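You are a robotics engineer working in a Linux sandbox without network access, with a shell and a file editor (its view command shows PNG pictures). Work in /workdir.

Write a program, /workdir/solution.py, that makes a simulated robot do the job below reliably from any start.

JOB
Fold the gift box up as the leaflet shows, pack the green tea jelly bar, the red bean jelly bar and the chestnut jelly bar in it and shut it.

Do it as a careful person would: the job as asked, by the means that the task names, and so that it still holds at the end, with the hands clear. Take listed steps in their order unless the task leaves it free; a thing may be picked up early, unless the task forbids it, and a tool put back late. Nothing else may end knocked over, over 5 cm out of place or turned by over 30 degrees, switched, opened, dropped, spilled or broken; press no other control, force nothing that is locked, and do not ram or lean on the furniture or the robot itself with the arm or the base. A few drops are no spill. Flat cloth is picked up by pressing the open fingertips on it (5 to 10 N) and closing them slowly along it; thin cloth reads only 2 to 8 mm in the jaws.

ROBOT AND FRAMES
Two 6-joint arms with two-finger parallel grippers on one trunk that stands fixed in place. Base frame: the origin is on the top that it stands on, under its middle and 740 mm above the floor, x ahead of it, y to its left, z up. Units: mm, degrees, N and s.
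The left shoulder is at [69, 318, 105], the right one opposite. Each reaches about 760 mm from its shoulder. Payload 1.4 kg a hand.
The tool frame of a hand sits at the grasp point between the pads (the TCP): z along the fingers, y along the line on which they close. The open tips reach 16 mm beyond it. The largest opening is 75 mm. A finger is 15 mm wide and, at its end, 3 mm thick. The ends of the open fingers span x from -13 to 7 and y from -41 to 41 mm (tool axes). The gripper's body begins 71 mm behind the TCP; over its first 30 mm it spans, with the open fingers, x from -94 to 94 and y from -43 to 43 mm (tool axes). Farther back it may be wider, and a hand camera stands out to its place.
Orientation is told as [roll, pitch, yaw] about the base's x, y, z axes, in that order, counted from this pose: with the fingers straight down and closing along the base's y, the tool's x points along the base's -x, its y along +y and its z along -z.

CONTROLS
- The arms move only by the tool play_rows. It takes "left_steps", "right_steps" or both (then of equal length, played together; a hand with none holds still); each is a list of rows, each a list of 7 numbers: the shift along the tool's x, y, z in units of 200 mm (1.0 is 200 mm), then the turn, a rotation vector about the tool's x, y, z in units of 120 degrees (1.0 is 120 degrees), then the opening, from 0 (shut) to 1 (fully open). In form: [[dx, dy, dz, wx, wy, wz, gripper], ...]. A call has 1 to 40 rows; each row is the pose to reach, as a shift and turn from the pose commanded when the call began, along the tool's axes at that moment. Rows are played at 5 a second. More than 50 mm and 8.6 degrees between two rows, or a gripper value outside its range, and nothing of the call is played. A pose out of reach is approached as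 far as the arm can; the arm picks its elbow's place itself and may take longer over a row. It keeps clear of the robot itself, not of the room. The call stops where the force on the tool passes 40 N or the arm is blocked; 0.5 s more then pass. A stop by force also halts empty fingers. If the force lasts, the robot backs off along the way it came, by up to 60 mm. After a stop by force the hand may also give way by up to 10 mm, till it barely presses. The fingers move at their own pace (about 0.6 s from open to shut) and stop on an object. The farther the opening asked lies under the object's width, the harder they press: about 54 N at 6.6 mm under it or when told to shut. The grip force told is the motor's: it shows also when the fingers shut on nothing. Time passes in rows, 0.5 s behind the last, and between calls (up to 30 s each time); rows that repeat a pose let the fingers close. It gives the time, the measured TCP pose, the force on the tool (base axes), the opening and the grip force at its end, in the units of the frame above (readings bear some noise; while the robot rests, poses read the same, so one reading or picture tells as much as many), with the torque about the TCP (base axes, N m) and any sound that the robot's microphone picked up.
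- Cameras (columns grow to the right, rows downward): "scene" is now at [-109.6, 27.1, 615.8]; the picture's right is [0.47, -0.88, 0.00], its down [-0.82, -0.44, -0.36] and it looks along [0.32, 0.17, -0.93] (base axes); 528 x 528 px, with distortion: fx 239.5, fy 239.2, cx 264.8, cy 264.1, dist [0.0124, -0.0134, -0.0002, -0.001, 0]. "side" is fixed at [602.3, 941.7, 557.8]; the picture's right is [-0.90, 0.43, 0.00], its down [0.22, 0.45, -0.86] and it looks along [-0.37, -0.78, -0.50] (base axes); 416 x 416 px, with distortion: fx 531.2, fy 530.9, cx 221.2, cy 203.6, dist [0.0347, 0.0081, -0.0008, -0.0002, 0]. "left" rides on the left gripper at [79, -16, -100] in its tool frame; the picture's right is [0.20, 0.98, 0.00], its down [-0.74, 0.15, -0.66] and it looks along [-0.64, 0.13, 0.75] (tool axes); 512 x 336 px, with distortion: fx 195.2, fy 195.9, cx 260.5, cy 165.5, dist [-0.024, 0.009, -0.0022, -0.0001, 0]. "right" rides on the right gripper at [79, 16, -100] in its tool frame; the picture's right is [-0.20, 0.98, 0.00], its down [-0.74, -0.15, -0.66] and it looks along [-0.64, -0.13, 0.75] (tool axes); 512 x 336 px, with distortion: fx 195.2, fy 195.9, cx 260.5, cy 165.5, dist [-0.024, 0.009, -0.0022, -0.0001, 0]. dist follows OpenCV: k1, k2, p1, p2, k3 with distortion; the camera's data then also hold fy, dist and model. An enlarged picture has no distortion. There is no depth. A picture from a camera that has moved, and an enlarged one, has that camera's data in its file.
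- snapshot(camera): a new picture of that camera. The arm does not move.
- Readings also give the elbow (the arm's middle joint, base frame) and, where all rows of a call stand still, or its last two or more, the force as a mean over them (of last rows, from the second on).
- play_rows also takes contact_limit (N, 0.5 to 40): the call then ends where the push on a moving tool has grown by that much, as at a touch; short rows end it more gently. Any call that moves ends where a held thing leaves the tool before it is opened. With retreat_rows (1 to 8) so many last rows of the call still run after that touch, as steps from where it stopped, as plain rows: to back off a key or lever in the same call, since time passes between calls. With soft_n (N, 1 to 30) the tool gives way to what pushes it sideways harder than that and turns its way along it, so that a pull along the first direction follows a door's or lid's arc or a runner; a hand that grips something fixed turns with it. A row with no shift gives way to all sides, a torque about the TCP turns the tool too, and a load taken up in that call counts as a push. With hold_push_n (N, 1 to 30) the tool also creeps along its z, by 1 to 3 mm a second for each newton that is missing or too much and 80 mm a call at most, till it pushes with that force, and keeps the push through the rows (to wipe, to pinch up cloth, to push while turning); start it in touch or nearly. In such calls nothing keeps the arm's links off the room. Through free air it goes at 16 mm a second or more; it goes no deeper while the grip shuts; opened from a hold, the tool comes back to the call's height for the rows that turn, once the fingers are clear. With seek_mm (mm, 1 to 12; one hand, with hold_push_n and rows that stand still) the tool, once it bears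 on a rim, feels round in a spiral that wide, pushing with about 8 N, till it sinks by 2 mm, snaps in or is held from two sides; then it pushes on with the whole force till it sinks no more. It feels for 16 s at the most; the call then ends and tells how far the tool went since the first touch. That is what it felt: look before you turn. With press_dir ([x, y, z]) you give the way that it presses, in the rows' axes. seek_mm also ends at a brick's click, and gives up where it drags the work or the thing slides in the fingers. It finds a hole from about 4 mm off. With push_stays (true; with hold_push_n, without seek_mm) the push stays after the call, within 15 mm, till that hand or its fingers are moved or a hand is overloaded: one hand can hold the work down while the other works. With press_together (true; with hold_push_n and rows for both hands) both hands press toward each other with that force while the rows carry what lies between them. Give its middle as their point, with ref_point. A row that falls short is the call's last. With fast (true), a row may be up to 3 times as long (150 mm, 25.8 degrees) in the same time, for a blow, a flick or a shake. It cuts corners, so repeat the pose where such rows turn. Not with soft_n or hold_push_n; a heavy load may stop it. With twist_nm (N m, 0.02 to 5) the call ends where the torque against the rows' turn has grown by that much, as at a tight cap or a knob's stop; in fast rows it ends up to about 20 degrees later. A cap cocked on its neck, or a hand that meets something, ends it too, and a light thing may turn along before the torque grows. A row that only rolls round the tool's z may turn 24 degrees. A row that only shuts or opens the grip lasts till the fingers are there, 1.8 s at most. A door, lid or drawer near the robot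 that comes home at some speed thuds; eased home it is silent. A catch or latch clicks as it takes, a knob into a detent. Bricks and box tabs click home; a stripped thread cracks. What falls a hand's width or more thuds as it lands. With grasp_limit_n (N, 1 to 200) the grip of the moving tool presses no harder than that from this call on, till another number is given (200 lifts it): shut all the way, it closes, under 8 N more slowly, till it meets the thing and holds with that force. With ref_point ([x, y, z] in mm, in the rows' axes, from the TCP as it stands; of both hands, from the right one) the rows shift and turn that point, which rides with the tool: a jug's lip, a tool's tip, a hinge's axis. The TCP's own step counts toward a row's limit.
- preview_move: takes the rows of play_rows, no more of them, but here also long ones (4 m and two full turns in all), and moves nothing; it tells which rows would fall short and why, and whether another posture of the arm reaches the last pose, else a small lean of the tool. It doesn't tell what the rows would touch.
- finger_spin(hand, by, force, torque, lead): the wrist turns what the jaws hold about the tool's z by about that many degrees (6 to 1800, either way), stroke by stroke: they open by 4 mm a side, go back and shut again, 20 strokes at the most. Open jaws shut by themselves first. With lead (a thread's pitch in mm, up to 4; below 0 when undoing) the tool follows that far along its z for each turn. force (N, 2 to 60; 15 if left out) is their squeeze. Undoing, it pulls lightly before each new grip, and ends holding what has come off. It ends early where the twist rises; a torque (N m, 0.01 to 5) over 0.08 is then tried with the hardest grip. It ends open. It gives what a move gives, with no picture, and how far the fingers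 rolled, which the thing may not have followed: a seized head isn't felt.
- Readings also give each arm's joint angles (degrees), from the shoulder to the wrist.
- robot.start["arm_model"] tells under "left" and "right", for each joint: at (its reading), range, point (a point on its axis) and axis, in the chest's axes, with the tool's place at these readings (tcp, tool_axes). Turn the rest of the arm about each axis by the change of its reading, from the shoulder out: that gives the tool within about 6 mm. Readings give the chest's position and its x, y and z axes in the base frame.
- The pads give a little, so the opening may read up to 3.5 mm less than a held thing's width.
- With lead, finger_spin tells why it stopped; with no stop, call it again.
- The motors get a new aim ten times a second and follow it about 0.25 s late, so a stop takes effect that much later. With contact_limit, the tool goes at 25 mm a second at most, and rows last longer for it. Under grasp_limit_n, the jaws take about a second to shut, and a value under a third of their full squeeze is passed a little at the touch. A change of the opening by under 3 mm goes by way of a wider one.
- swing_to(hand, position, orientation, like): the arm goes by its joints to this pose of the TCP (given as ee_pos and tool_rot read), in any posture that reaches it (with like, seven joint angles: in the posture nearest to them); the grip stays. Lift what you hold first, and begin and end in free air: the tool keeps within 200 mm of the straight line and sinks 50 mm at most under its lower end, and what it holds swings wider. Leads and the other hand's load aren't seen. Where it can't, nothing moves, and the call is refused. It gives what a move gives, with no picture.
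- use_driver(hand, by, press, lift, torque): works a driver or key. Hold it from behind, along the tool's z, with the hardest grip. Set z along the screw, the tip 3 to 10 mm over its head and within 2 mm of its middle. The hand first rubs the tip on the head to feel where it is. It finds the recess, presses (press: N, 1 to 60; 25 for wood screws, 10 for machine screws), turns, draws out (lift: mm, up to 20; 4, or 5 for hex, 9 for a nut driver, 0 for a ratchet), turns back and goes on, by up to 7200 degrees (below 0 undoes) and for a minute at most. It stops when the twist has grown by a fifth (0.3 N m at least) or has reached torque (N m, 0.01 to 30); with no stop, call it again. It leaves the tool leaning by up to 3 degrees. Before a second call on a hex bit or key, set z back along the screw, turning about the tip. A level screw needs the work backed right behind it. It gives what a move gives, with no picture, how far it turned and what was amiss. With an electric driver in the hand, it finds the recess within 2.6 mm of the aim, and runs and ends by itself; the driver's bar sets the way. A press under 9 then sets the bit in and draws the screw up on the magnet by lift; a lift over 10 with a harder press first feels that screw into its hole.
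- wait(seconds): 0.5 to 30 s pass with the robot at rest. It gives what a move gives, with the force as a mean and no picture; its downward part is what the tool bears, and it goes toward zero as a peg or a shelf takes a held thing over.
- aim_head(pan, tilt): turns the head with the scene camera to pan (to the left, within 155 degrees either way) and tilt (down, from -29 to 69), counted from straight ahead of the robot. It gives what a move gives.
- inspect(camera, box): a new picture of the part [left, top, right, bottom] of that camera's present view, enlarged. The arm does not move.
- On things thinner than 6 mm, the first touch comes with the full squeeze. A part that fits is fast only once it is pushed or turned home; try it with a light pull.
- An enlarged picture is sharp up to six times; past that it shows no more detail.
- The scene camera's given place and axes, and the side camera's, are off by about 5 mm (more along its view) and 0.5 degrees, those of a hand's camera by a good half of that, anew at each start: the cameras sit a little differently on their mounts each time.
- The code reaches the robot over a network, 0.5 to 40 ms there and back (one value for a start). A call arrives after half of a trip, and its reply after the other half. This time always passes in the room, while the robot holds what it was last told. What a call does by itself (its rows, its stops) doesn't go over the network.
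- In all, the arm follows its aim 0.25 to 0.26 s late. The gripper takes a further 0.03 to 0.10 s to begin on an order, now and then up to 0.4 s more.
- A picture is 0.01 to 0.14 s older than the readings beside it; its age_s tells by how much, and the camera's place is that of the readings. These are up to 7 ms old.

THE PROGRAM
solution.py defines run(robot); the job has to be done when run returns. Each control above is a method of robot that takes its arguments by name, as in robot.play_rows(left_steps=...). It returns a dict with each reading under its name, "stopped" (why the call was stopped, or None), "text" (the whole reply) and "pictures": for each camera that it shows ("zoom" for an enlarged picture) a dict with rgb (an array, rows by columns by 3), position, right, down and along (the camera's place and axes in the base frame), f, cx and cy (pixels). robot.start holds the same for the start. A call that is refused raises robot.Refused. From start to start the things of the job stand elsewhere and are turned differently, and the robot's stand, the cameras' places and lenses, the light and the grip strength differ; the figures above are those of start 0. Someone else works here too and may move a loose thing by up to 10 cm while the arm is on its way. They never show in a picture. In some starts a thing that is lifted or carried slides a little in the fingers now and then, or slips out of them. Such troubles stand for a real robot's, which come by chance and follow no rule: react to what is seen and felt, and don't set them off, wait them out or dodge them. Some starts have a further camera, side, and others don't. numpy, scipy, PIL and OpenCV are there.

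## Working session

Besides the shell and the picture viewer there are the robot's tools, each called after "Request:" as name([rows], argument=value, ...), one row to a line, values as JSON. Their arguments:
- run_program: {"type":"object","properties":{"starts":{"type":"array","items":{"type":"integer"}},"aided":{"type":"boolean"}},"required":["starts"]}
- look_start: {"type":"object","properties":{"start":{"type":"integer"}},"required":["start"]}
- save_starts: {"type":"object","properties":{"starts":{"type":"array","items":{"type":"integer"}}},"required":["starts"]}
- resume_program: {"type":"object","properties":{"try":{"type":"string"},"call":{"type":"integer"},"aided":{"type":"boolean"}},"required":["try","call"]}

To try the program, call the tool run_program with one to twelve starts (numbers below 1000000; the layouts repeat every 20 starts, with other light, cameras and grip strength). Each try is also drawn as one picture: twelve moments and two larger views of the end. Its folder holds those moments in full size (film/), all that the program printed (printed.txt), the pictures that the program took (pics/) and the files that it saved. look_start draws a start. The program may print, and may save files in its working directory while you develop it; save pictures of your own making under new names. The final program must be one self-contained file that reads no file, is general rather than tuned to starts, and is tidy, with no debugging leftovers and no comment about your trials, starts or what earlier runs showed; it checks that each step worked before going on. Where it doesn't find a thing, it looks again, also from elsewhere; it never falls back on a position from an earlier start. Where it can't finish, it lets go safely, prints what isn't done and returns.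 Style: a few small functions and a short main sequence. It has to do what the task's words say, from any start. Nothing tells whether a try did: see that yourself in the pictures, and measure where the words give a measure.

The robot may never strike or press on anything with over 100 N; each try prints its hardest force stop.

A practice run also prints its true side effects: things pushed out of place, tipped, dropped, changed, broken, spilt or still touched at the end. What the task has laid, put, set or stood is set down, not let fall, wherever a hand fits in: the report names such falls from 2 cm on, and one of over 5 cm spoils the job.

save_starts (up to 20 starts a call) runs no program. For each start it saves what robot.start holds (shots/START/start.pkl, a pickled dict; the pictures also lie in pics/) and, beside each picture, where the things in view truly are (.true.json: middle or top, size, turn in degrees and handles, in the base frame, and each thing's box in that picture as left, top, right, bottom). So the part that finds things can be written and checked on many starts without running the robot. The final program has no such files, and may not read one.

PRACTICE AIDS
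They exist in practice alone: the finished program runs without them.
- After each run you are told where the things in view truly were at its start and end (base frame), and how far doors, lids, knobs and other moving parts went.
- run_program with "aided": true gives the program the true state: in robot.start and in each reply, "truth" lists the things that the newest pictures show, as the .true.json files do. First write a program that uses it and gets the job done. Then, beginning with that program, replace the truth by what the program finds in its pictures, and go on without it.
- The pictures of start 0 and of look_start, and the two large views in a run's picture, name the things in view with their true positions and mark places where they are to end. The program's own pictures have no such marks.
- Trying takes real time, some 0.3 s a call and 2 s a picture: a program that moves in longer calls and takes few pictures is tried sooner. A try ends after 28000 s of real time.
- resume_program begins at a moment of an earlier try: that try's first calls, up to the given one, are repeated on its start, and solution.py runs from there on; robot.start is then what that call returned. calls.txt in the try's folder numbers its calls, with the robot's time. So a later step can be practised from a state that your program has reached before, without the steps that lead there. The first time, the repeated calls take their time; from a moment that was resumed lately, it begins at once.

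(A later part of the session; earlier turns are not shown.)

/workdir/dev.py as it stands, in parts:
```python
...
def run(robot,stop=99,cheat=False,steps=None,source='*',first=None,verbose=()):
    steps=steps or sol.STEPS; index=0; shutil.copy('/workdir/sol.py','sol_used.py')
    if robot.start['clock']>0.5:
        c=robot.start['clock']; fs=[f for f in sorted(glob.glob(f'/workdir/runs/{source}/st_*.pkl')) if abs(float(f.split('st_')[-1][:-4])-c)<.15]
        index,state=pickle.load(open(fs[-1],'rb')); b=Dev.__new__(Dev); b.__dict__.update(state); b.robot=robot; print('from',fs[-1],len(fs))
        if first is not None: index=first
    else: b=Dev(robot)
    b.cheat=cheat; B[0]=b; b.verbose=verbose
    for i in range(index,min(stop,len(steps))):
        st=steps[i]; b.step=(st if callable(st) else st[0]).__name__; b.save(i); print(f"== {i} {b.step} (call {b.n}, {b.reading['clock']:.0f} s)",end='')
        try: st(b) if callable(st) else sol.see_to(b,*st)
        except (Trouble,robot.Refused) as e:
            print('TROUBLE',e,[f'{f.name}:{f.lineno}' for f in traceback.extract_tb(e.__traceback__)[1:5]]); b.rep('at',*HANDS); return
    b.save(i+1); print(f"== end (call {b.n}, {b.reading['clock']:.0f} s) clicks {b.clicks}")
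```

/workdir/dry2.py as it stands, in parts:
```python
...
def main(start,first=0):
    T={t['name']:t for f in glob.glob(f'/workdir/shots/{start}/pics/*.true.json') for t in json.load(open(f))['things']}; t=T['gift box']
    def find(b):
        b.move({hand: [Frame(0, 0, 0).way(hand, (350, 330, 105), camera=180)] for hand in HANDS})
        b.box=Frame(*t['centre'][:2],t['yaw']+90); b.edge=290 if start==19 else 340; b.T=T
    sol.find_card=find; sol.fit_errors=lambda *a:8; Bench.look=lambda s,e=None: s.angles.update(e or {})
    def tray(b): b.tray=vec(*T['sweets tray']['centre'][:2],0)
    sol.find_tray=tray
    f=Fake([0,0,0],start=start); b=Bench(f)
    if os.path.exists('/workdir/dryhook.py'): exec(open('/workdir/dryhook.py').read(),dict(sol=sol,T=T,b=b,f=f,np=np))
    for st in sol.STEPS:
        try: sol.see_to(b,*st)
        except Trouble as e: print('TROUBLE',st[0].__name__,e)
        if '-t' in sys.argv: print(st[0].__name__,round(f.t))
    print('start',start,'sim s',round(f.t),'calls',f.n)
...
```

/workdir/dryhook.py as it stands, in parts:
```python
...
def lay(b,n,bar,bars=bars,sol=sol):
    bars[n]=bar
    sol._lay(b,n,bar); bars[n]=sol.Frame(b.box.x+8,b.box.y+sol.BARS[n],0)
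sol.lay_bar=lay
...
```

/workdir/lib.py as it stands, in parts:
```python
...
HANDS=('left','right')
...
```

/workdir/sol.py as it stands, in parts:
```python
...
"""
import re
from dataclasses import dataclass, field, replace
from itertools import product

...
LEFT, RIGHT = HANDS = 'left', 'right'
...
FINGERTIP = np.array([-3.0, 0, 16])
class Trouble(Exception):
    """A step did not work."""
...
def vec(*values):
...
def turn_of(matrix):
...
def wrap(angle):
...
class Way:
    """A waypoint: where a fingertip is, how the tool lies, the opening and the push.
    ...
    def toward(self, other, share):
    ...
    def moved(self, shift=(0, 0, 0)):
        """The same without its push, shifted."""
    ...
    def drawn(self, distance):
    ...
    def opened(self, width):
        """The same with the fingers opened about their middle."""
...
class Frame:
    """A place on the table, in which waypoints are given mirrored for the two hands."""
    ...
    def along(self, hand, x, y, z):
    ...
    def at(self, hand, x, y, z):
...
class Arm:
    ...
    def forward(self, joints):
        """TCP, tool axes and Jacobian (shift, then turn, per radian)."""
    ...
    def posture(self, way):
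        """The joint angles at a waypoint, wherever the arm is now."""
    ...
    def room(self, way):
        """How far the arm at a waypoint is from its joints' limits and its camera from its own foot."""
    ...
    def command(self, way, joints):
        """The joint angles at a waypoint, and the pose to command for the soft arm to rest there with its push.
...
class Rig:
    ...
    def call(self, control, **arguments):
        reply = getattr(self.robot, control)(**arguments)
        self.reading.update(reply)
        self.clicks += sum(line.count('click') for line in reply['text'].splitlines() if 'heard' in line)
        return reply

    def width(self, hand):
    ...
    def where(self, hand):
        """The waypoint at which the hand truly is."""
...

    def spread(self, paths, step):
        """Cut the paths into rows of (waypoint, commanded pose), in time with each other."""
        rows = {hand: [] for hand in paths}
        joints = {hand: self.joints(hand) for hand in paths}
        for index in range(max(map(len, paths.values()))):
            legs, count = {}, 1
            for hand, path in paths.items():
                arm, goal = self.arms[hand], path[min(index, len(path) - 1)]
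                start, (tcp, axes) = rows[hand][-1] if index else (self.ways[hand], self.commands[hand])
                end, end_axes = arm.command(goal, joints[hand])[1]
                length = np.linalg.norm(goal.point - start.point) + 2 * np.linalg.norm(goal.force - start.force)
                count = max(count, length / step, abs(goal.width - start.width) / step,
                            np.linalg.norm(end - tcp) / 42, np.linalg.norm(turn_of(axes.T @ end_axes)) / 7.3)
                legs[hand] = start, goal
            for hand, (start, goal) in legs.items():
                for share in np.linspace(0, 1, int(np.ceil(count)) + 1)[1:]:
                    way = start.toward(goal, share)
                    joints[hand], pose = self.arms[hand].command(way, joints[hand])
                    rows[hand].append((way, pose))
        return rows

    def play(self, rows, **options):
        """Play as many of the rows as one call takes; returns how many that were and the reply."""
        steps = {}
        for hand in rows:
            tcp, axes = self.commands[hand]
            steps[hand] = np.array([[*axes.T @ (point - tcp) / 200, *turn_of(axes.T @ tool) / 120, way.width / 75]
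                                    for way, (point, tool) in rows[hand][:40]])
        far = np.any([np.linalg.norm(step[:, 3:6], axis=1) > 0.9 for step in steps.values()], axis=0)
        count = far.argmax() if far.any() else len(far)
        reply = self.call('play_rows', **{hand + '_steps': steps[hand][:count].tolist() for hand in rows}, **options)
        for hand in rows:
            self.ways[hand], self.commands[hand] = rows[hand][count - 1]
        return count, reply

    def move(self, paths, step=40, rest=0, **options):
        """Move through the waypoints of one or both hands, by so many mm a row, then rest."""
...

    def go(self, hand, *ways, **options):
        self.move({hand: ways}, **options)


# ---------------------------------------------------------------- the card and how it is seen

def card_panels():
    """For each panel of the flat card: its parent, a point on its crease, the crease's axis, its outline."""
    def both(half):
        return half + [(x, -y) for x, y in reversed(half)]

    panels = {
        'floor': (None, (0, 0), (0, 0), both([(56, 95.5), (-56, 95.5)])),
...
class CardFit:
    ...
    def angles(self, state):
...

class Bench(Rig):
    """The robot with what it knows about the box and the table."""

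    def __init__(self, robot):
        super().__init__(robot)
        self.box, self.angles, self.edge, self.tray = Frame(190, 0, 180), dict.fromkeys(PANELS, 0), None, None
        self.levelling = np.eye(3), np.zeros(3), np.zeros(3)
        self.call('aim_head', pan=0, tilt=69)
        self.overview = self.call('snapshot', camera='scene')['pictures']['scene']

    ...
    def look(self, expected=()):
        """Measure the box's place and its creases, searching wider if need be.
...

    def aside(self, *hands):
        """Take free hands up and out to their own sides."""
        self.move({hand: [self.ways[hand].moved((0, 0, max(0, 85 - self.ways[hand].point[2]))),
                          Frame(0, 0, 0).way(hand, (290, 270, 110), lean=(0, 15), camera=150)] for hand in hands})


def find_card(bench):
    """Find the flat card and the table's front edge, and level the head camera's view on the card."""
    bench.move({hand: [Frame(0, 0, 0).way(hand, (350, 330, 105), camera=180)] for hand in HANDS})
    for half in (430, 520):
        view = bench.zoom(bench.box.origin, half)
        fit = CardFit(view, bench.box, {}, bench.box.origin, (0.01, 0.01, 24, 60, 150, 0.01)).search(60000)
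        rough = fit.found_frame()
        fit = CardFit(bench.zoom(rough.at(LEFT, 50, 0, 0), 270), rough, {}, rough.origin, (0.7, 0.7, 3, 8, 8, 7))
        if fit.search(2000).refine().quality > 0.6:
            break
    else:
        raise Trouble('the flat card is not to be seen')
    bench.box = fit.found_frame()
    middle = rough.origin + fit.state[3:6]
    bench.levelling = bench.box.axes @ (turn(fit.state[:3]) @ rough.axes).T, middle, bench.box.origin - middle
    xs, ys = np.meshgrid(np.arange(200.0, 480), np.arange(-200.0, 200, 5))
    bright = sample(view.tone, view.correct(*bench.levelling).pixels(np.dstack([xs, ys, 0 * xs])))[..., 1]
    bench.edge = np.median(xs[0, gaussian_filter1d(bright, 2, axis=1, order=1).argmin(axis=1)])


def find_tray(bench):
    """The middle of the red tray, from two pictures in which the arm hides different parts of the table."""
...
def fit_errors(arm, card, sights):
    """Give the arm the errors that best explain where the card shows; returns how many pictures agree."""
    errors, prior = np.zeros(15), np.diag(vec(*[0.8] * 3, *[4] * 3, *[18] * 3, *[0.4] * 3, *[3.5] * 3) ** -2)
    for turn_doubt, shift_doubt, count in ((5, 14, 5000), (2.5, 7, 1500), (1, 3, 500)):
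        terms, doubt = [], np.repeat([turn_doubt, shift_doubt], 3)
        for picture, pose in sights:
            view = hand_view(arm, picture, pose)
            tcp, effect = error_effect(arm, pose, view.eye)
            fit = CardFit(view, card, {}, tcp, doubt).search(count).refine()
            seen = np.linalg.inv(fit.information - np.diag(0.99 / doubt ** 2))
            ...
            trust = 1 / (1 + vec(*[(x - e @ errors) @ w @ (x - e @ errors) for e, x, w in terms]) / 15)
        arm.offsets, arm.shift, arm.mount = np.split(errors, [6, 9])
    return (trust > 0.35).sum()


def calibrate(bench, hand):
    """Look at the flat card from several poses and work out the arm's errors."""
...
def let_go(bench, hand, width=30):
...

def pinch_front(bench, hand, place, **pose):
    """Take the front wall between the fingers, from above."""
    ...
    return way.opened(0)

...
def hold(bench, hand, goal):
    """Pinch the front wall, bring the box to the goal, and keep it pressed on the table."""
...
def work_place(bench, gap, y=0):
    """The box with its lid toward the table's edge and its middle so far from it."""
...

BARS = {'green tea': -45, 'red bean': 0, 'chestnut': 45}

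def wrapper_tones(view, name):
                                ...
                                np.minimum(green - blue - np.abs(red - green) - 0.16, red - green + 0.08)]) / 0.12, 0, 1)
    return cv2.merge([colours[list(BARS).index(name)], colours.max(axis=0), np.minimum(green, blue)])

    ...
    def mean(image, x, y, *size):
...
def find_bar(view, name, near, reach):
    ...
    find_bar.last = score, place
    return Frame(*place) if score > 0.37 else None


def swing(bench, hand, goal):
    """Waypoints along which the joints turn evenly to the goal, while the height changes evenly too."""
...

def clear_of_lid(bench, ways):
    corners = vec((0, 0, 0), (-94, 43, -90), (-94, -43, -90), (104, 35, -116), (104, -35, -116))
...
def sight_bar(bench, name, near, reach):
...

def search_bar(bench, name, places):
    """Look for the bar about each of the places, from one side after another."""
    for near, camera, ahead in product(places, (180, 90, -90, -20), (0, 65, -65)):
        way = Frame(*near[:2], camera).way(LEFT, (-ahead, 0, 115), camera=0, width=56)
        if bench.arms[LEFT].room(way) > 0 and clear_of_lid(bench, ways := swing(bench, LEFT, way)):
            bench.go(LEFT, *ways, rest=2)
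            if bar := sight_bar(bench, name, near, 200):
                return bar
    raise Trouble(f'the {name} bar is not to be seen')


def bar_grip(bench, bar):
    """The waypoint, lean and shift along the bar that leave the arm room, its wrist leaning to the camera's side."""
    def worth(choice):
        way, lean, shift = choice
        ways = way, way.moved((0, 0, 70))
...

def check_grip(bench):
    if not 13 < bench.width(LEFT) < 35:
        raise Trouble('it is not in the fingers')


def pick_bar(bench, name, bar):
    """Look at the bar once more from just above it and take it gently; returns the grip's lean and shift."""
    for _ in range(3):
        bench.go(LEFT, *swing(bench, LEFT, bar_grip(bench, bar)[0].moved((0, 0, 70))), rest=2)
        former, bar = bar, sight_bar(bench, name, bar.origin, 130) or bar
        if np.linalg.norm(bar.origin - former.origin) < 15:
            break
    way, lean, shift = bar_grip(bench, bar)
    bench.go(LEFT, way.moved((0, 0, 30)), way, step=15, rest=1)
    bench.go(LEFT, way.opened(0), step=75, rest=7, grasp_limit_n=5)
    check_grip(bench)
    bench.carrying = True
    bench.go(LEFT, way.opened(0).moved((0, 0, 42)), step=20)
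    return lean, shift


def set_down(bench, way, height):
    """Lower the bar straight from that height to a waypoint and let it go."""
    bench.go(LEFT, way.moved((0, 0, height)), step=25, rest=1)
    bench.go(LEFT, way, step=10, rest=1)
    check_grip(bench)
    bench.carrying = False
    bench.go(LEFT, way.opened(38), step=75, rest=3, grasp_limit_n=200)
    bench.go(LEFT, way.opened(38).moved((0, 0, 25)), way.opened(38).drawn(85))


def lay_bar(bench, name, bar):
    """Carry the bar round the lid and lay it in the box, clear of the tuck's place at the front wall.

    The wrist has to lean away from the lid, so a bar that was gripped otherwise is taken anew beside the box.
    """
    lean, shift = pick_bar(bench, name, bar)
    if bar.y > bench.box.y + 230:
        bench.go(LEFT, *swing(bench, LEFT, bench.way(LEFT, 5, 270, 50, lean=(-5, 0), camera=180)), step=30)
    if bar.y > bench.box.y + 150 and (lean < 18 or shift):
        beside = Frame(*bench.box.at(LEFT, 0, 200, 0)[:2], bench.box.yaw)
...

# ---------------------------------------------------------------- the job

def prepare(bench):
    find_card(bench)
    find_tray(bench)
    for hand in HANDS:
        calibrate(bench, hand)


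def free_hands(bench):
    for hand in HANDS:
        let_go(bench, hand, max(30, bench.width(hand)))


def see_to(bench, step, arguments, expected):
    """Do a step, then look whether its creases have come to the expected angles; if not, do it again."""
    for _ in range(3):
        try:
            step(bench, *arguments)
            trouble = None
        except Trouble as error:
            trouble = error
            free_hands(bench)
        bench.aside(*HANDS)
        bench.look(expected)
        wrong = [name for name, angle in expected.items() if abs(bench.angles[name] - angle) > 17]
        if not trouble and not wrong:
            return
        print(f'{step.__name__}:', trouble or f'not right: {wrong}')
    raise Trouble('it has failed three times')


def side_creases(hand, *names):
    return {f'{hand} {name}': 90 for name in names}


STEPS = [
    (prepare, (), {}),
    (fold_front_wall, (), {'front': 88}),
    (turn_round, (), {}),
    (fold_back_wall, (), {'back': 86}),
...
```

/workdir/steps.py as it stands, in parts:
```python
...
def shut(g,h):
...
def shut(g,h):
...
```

```bash
cd /workdir; python3 - <<'E'
def edit(p,*pairs):
    s=open(p).read()
    for a,b in pairs:
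        assert s.count(a)==1,(p,a,s.count(a)); s=s.replace(a,b)
    open(p,'w').write(s)
def between(p,a,b):
    s=open(p).read(); return s[s.index(a):s.index(b) if b else None]
edit('src/a_core.py',
("""        reply = getattr(self.robot, control)(**arguments)
""","""        try:
            reply = getattr(self.robot, control)(**arguments)
        except self.robot.Refused as refusal:
            raise Trouble(str(refusal)) from refusal
"""),
(between('src/a_core.py',"    def spread(","    def play("),'''    def leg(self, hand, start, goal, count):
        """So many rows from a row to a waypoint. A row is a waypoint, its joint angles and the pose to command."""
        rows = [start]
        for share in np.linspace(0, 1, count + 1)[1:]:
            way = start[0].toward(goal, share)
            rows.append((way, *self.arms[hand].command(way, rows[-1][1])))
        return rows

    def spread(self, paths, step):
        """Cut the paths into rows that the robot takes, in time with each other."""
        def size(one, two):
            (way, _, (tcp, axes)), (goal, _, (end, end_axes)) = one, two
            length = np.linalg.norm(goal.point - way.point) + 2 * np.linalg.norm(goal.force - way.force)
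            return max(length / step, abs(goal.width - way.width) / step,
                       np.linalg.norm(end - tcp) / 42, np.linalg.norm(turn_of(axes.T @ end_axes)) / 7.3)

        rows = {hand: [(self.ways[hand], self.joints(hand), self.commands[hand])] for hand in paths}
        for index in range(max(map(len, paths.values()))):
            count = 1
            for _ in range(4):
                legs = {hand: self.leg(hand, rows[hand][-1], path[min(index, len(path) - 1)], count)
                        for hand, path in paths.items()}
                longest = max(size(*pair) for leg in legs.values() for pair in zip(leg, leg[1:]))
                if longest < (1.15 if count > 1 else 1):
                    break
                count = int(np.ceil(count * longest))
            for hand in paths:
                rows[hand] += legs[hand][1:]
        return {hand: [(way, pose) for way, _, pose in some[1:]] for hand, some in rows.items()}

'''),
("""    def go(self, hand, *ways, **options):
        self.move({hand: ways}, **options)
""",'''    def go(self, hand, *ways, **options):
        self.move({hand: ways}, **options)

    def swing(self, hand, goal):
        """Waypoints along which the joints turn evenly to the goal, while the height changes evenly too."""
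        arm, ways = self.arms[hand], []
        heights = np.linspace(self.ways[hand].point[2], goal.point[2], 7)
        for joints, height in list(zip(np.linspace(self.joints(hand), arm.posture(goal), 7), heights))[1:]:
            tcp, axes, _ = arm.forward(joints)
            ways.append(Way(vec(*(tcp + axes @ FINGERTIP)[:2], height), axes, goal.width))
        return ways
'''))
edit('src/c_job.py',
(between('src/c_job.py',"    def aside(","def find_card"),'''    def aside(self, *hands):
        """Take free hands up and out to their own sides: straight, or else by turning the joints."""
        goals = {hand: Frame(0, 0, 0).way(hand, (290, 270, 110), lean=(0, 15), camera=150) for hand in hands}
        try:
            self.move({hand: [self.ways[hand].moved((0, 0, max(0, 85 - self.ways[hand].point[2]))), goal]
                       for hand, goal in goals.items()})
        except Trouble:
            self.move({hand: self.swing(hand, goal) for hand, goal in goals.items()})


'''),
("""        self.levelling = np.eye(3), np.zeros(3), np.zeros(3)
""","""        self.levelling, self.packed = LEVEL, {}
"""),
("class Bench(Rig):","LEVEL = np.eye(3), np.zeros(3), np.zeros(3)\n\n\nclass Bench(Rig):"),
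("""    for half in (430, 520):
""","""    bench.levelling = LEVEL
    for half in (430, 520):
"""),
("""    for turn_doubt, shift_doubt, count in ((5, 14""","""    arm.offsets, arm.shift, arm.mount = np.split(errors, [6, 9])
    for turn_doubt, shift_doubt, count in ((5, 14"""))
p='src/e_bars.py'
edit(p,
("BARS = {'green tea': -45, 'red bean': 0, 'chestnut': 45}","BARS = 'green tea', 'red bean', 'chestnut'"),
("list(BARS).index(name)","BARS.index(name)"),
("score > 0.37","score > 0.42"),
(between(p,"def swing","def clear_of_lid"),""),
(between(p,"def search_bar","def bar_grip"),'''def search_bar(bench, name, places):
    """Look for the bar about each of the places, from one side after another."""
    for near in places:
        for camera, ahead in product((180, 90, -90, -20), (0, 65, -65)):
            way = Frame(*near[:2], camera).way(LEFT, (-ahead, 0, 115), camera=0, width=70)
            if bench.arms[LEFT].room(way) > 4 and clear_of_lid(bench, ways := bench.swing(LEFT, way)):
                with suppress(Trouble):
                    bench.go(LEFT, *ways, rest=2)
                    if bar := sight_bar(bench, name, near, 200):
                        return bar
        bench.aside(LEFT)
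    raise Trouble('the bar is not to be seen')


'''),
(between(p,"def check_grip",None),'''def check_grip(bench):
    if not 13 < bench.width(LEFT) < 35:
        raise Trouble('the bar is not in the fingers')


def pick_bar(bench, name, bar):
    """Look at the bar once more from just above it and take it gently; returns the grip's lean and shift."""
    for _ in range(3):
        bench.go(LEFT, *bench.swing(LEFT, bar_grip(bench, bar)[0].moved((0, 0, 70))), rest=2)
        former, bar = bar, sight_bar(bench, name, bar.origin, 130) or bar
        if np.linalg.norm(bar.origin - former.origin) < 15:
            break
    way, lean, shift = bar_grip(bench, bar)
    if abs(bar.y - bench.box.y) < 95:
        way = way.opened(43)
    bench.go(LEFT, way.moved((0, 0, 50)), way, step=15, rest=1)
    bench.go(LEFT, way.opened(0), step=75, rest=7, grasp_limit_n=5)
    check_grip(bench)
    bench.carrying = True
    bench.go(LEFT, way.opened(0).moved((0, 0, 42)), step=20)
    return lean, shift


def set_down(bench, way, height):
    """Lower the bar straight from that height to a waypoint and let it go."""
    bench.go(LEFT, way.moved((0, 0, height)), step=25, rest=1)
    bench.go(LEFT, way, step=10, rest=1)
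    check_grip(bench)
    bench.carrying = False
    bench.go(LEFT, way.opened(38), step=75, rest=3, grasp_limit_n=200)
    bench.go(LEFT, way.opened(38).moved((0, 0, 25)), way.opened(38).drawn(85))


def lay_bar(bench, name, bar):
    """Carry the bar round the lid and lay it in the box, clear of the tuck's place at the front wall.

    The wrist has to lean away from the lid, so a bar that was gripped otherwise is taken anew beside the box.
    """
    lean, shift = pick_bar(bench, name, bar)
    if bar.y > bench.box.y + 230:
        bench.go(LEFT, *bench.swing(LEFT, Frame(bench.box.x, 0, 0).way(LEFT, (5, 270, 50), (-5, 0), 180)), step=30)
    if bar.y > bench.box.y + 130:
        if lean < 18 or shift:
            beside = Frame(bench.box.x, min(bench.box.y + 200, 205), 0)
            set_down(bench, beside.way(LEFT, (shift, 0, 6), (-lean, 0), 180), 44)
            pick_bar(bench, name, beside)
        bench.go(LEFT, bench.way(LEFT, -10, 170, 50, lean=(-24, 0), camera=180), step=30)
    way = bench.way(LEFT, 8, free_places(bench.packed.values())[0], 8, lean=(-31, 0), camera=180)
    bench.go(LEFT, bench.ways[LEFT].moved((0, 0, 30)), way.moved(bench.box.along(LEFT, -14, 0, 72)), step=30)
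    set_down(bench, way, 62)


def free_places(spans):
    """Places across the box for more bars, beside the spans that bars take up."""
    places, spans = [], list(spans)
    for y in (*range(-45, 61, 3), *range(-48, -61, -3)):
        if all(y < low - 26 or y > high + 26 for low, high in spans):
            places.append(y)
            spans.append((y - 14, y + 14))
    return places


def make_room(bench):
    """Slide the box away from a bar that lies against it."""
    hold(bench, RIGHT, work_place(bench, 76, bench.box.y - 55))
    let_go(bench, RIGHT)
    bench.aside(RIGHT)
    bench.look()


def pack(bench, name):
    """Bring the bar into the box, and see that it lies clear of the tuck and the wings and leaves room for the rest."""
    places = [bench.tray, bench.box.origin, bench.box.at(LEFT, 0, 200, 0)]
    for _ in range(6):
        bar = search_bar(bench, name, places)
        corners = vec(*[bar.at(LEFT, x, y, 0) for x in (-41, 41) for y in (-15, 15)])
        xs, ys, _ = ((corners - bench.box.origin) @ bench.box.axes).T
        packed = {**bench.packed, name: (ys.min(), ys.max())}
        if -47 < xs.min() and xs.max() < 63 and np.abs(ys).max() < 85 and len(free_places(packed.values())) + len(packed) > 2:
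            bench.packed = packed
            return
        try:
            if 95 < ys.mean() < 150:
                bench.aside(LEFT)
                make_room(bench)
            lay_bar(bench, name, bar)
        except Trouble as trouble:
            print(f'The {name} bar is looked for again: {trouble}')
            open_hand(bench, LEFT)
        places = [bench.ways[LEFT].point, bar.origin, bench.box.origin, bench.tray]
    raise Trouble('the bar is not in the box')
'''))
edit('src/d_walls.py',
("def pinch_front(",'''def open_hand(bench, hand):
    """After a mishap: let go, and come up from the work as far as that goes."""
    bench.carrying = False
    with suppress(Trouble):
        way = bench.where(hand).opened(max(44, bench.width(hand)) if hand == LEFT else max(30, bench.width(hand)))
        bench.go(hand, way, step=15, rest=1, grasp_limit_n=200)
        bench.go(hand, way.drawn(np.clip(130 - way.point[2], 20, 85)))


def pinch_front('''))
edit('src/d_walls.py',("max(44, bench.width(hand)) if hand == LEFT else max(30, bench.width(hand))","max(40, bench.width(hand))"))
edit('src/a_core.py',("import re\n","import re\nfrom contextlib import suppress\n"))
open('src/g_run.py','w').write('''

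# ---------------------------------------------------------------- the job

def prepare(bench):
    """Find the things and calibrate both arms on the card, which has to lie still meanwhile."""
    find_card(bench)
    find_tray(bench)
    for hand in HANDS:
        calibrate(bench, hand)
    before = bench.box
    bench.look()
    if np.linalg.norm(bench.box.origin - before.origin) + abs(wrap(bench.box.yaw - before.yaw)) > 4:
        raise Trouble('the card has been moved')


def see_to(bench, task, step, arguments, expected):
    """Do a step, then look whether its creases have come to the expected angles; if not, do it again."""
    for _ in range(3):
        troubles = []
        try:
            step(bench, *arguments)
        except Trouble as trouble:
            troubles.append(str(trouble))
            for hand in HANDS:
                open_hand(bench, hand)
        bench.aside(*HANDS)
        bench.look(expected)
        troubles += [f'the {name} stands at {bench.angles[name]:.0f} degrees'
                     for name, angle in expected.items() if abs(bench.angles[name] - angle) > 17]
        if not troubles:
            return
        print(f'Trying to {task}:', '; '.join(troubles))
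    raise Trouble('it has failed three times')


def square(hand, *names):
    return {f'{hand} {name}': 90 for name in names}


STEPS = [
    ('find the card and the tray', prepare, (), {}),
    ('fold the front wall', fold_front_wall, (), {'front': 88}),
    ('turn the card round', turn_round, (), {}),
    ('fold the back wall', fold_back_wall, (), {'back': 86}),
    *[(f'fold the {hand} ears', fold_ears, (hand,), square(hand, 'front ear', 'back ear')) for hand in (LEFT, RIGHT)],
    *[(f'lock the {hand} side', fold_side_wall, (hand,), square(hand, 'side', 'rim', 'lining')) for hand in (RIGHT, LEFT)],
    *[(f'pack the {name} bar', pack, (name,), {}) for name in BARS],
    *[(f'fold the {hand} wing', fold_wing, (hand,), square(hand, 'wing')) for hand in (RIGHT, LEFT)],
    ('fold the tuck', fold_tuck, (LEFT,), {'tuck': 73, 'lid': -16}),
    ('shut the lid', shut_lid, (LEFT,), {'lid': 92, 'tuck': 90}),
]


def run(robot):
    bench = Bench(robot)
    for index, step in enumerate(STEPS):
        try:
            see_to(bench, *step)
        except Trouble as trouble:
            for hand in HANDS:
                open_hand(bench, hand)
            print(f'Giving up ({trouble}). Not done:', ', '.join(task for task, *_ in STEPS[index:]))
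            return
    print('The box is folded, packed and shut.')
''')
edit('dev.py',("(st if callable(st) else st[0]).__name__","(st if callable(st) else st[1]).__name__"))
s=open('dry2.py').read().replace("st[0].__name__","st[0]"); open('dry2.py','w').write(s)
s=open('dryhook.py').read().replace("b.box.y+sol.BARS[n]","b.box.y+sol.free_places(b.packed.values())[0]"); open('dryhook.py','w').write(s)
E
./mk.sh; grep -n Refused dry.py | head -2; python3 -c "
from sol import *
print(free_places([]),free_places([(-61,-29)]),free_places([(-61,-29),(-17,16)]),free_places([(5,35)]),free_places([(55,85)]),free_places([(-10,50)]))"; python3 dry2.py 0 2 9 | cut -c1-200
```

```text
19:    class Refused(Exception): pass
[-45, -3, 39] [0, 42] [45] [-45] [-45, -3] [-45]
start 0 sim s 477 calls 215
 WARN ['pick_bar:1035'] 7 rows {'lcam': (0, 6)}
 WARN ['pick_bar:1036'] 8 rows {'lcam': (0, 1)}
start 2 sim s 508 calls 230
start 9 sim s 513 calls 233
```

```bash
cd /workdir; ls; wc -l src/*.py sol.py dev.py; cat solution.py; cat mk.sh
```

```text
__pycache__
boxm.py
cal0.pkl
chk.py
dev.py
dry.py
dry2.py
dryhook.py
dv.py
exp1.py
fit.py
fit0.pkl
fit60.pkl
grip.py
kin.py
lib.py
mk.sh
mv.py
pics
runs
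shots
sol.py
solution.py
src
start0
steps.py
t1.py
t10.py
t11.py
t12.py
t13.py
t14.py
t15.py
t16.py
t17.py
t2.py
t20.py
t21.py
t22.py
t23.py
t24.py
t25.py
t26.py
t27.py
t28.py
t29.py
t3.py
t30.py
t31.py
t32.py
t33.py
t34.py
t35.py
t36.py
t37.py
t38.py
t4.py
t5.py
t6.py
t7.py
t8.py
t9.py
tmp
viz.py
   295 src/a_core.py
   216 src/b_card.py
   155 src/c_job.py
   262 src/d_walls.py
   182 src/e_bars.py
    93 src/f_lid.py
    65 src/g_run.py
  1268 sol.py
    83 dev.py
  2619 total
import sys; sys.path.insert(0,'/workdir')
import dev
def run(robot):
    dev.run(robot)
#!/bin/sh
cd /workdir; cat src/*.py > sol.py
```

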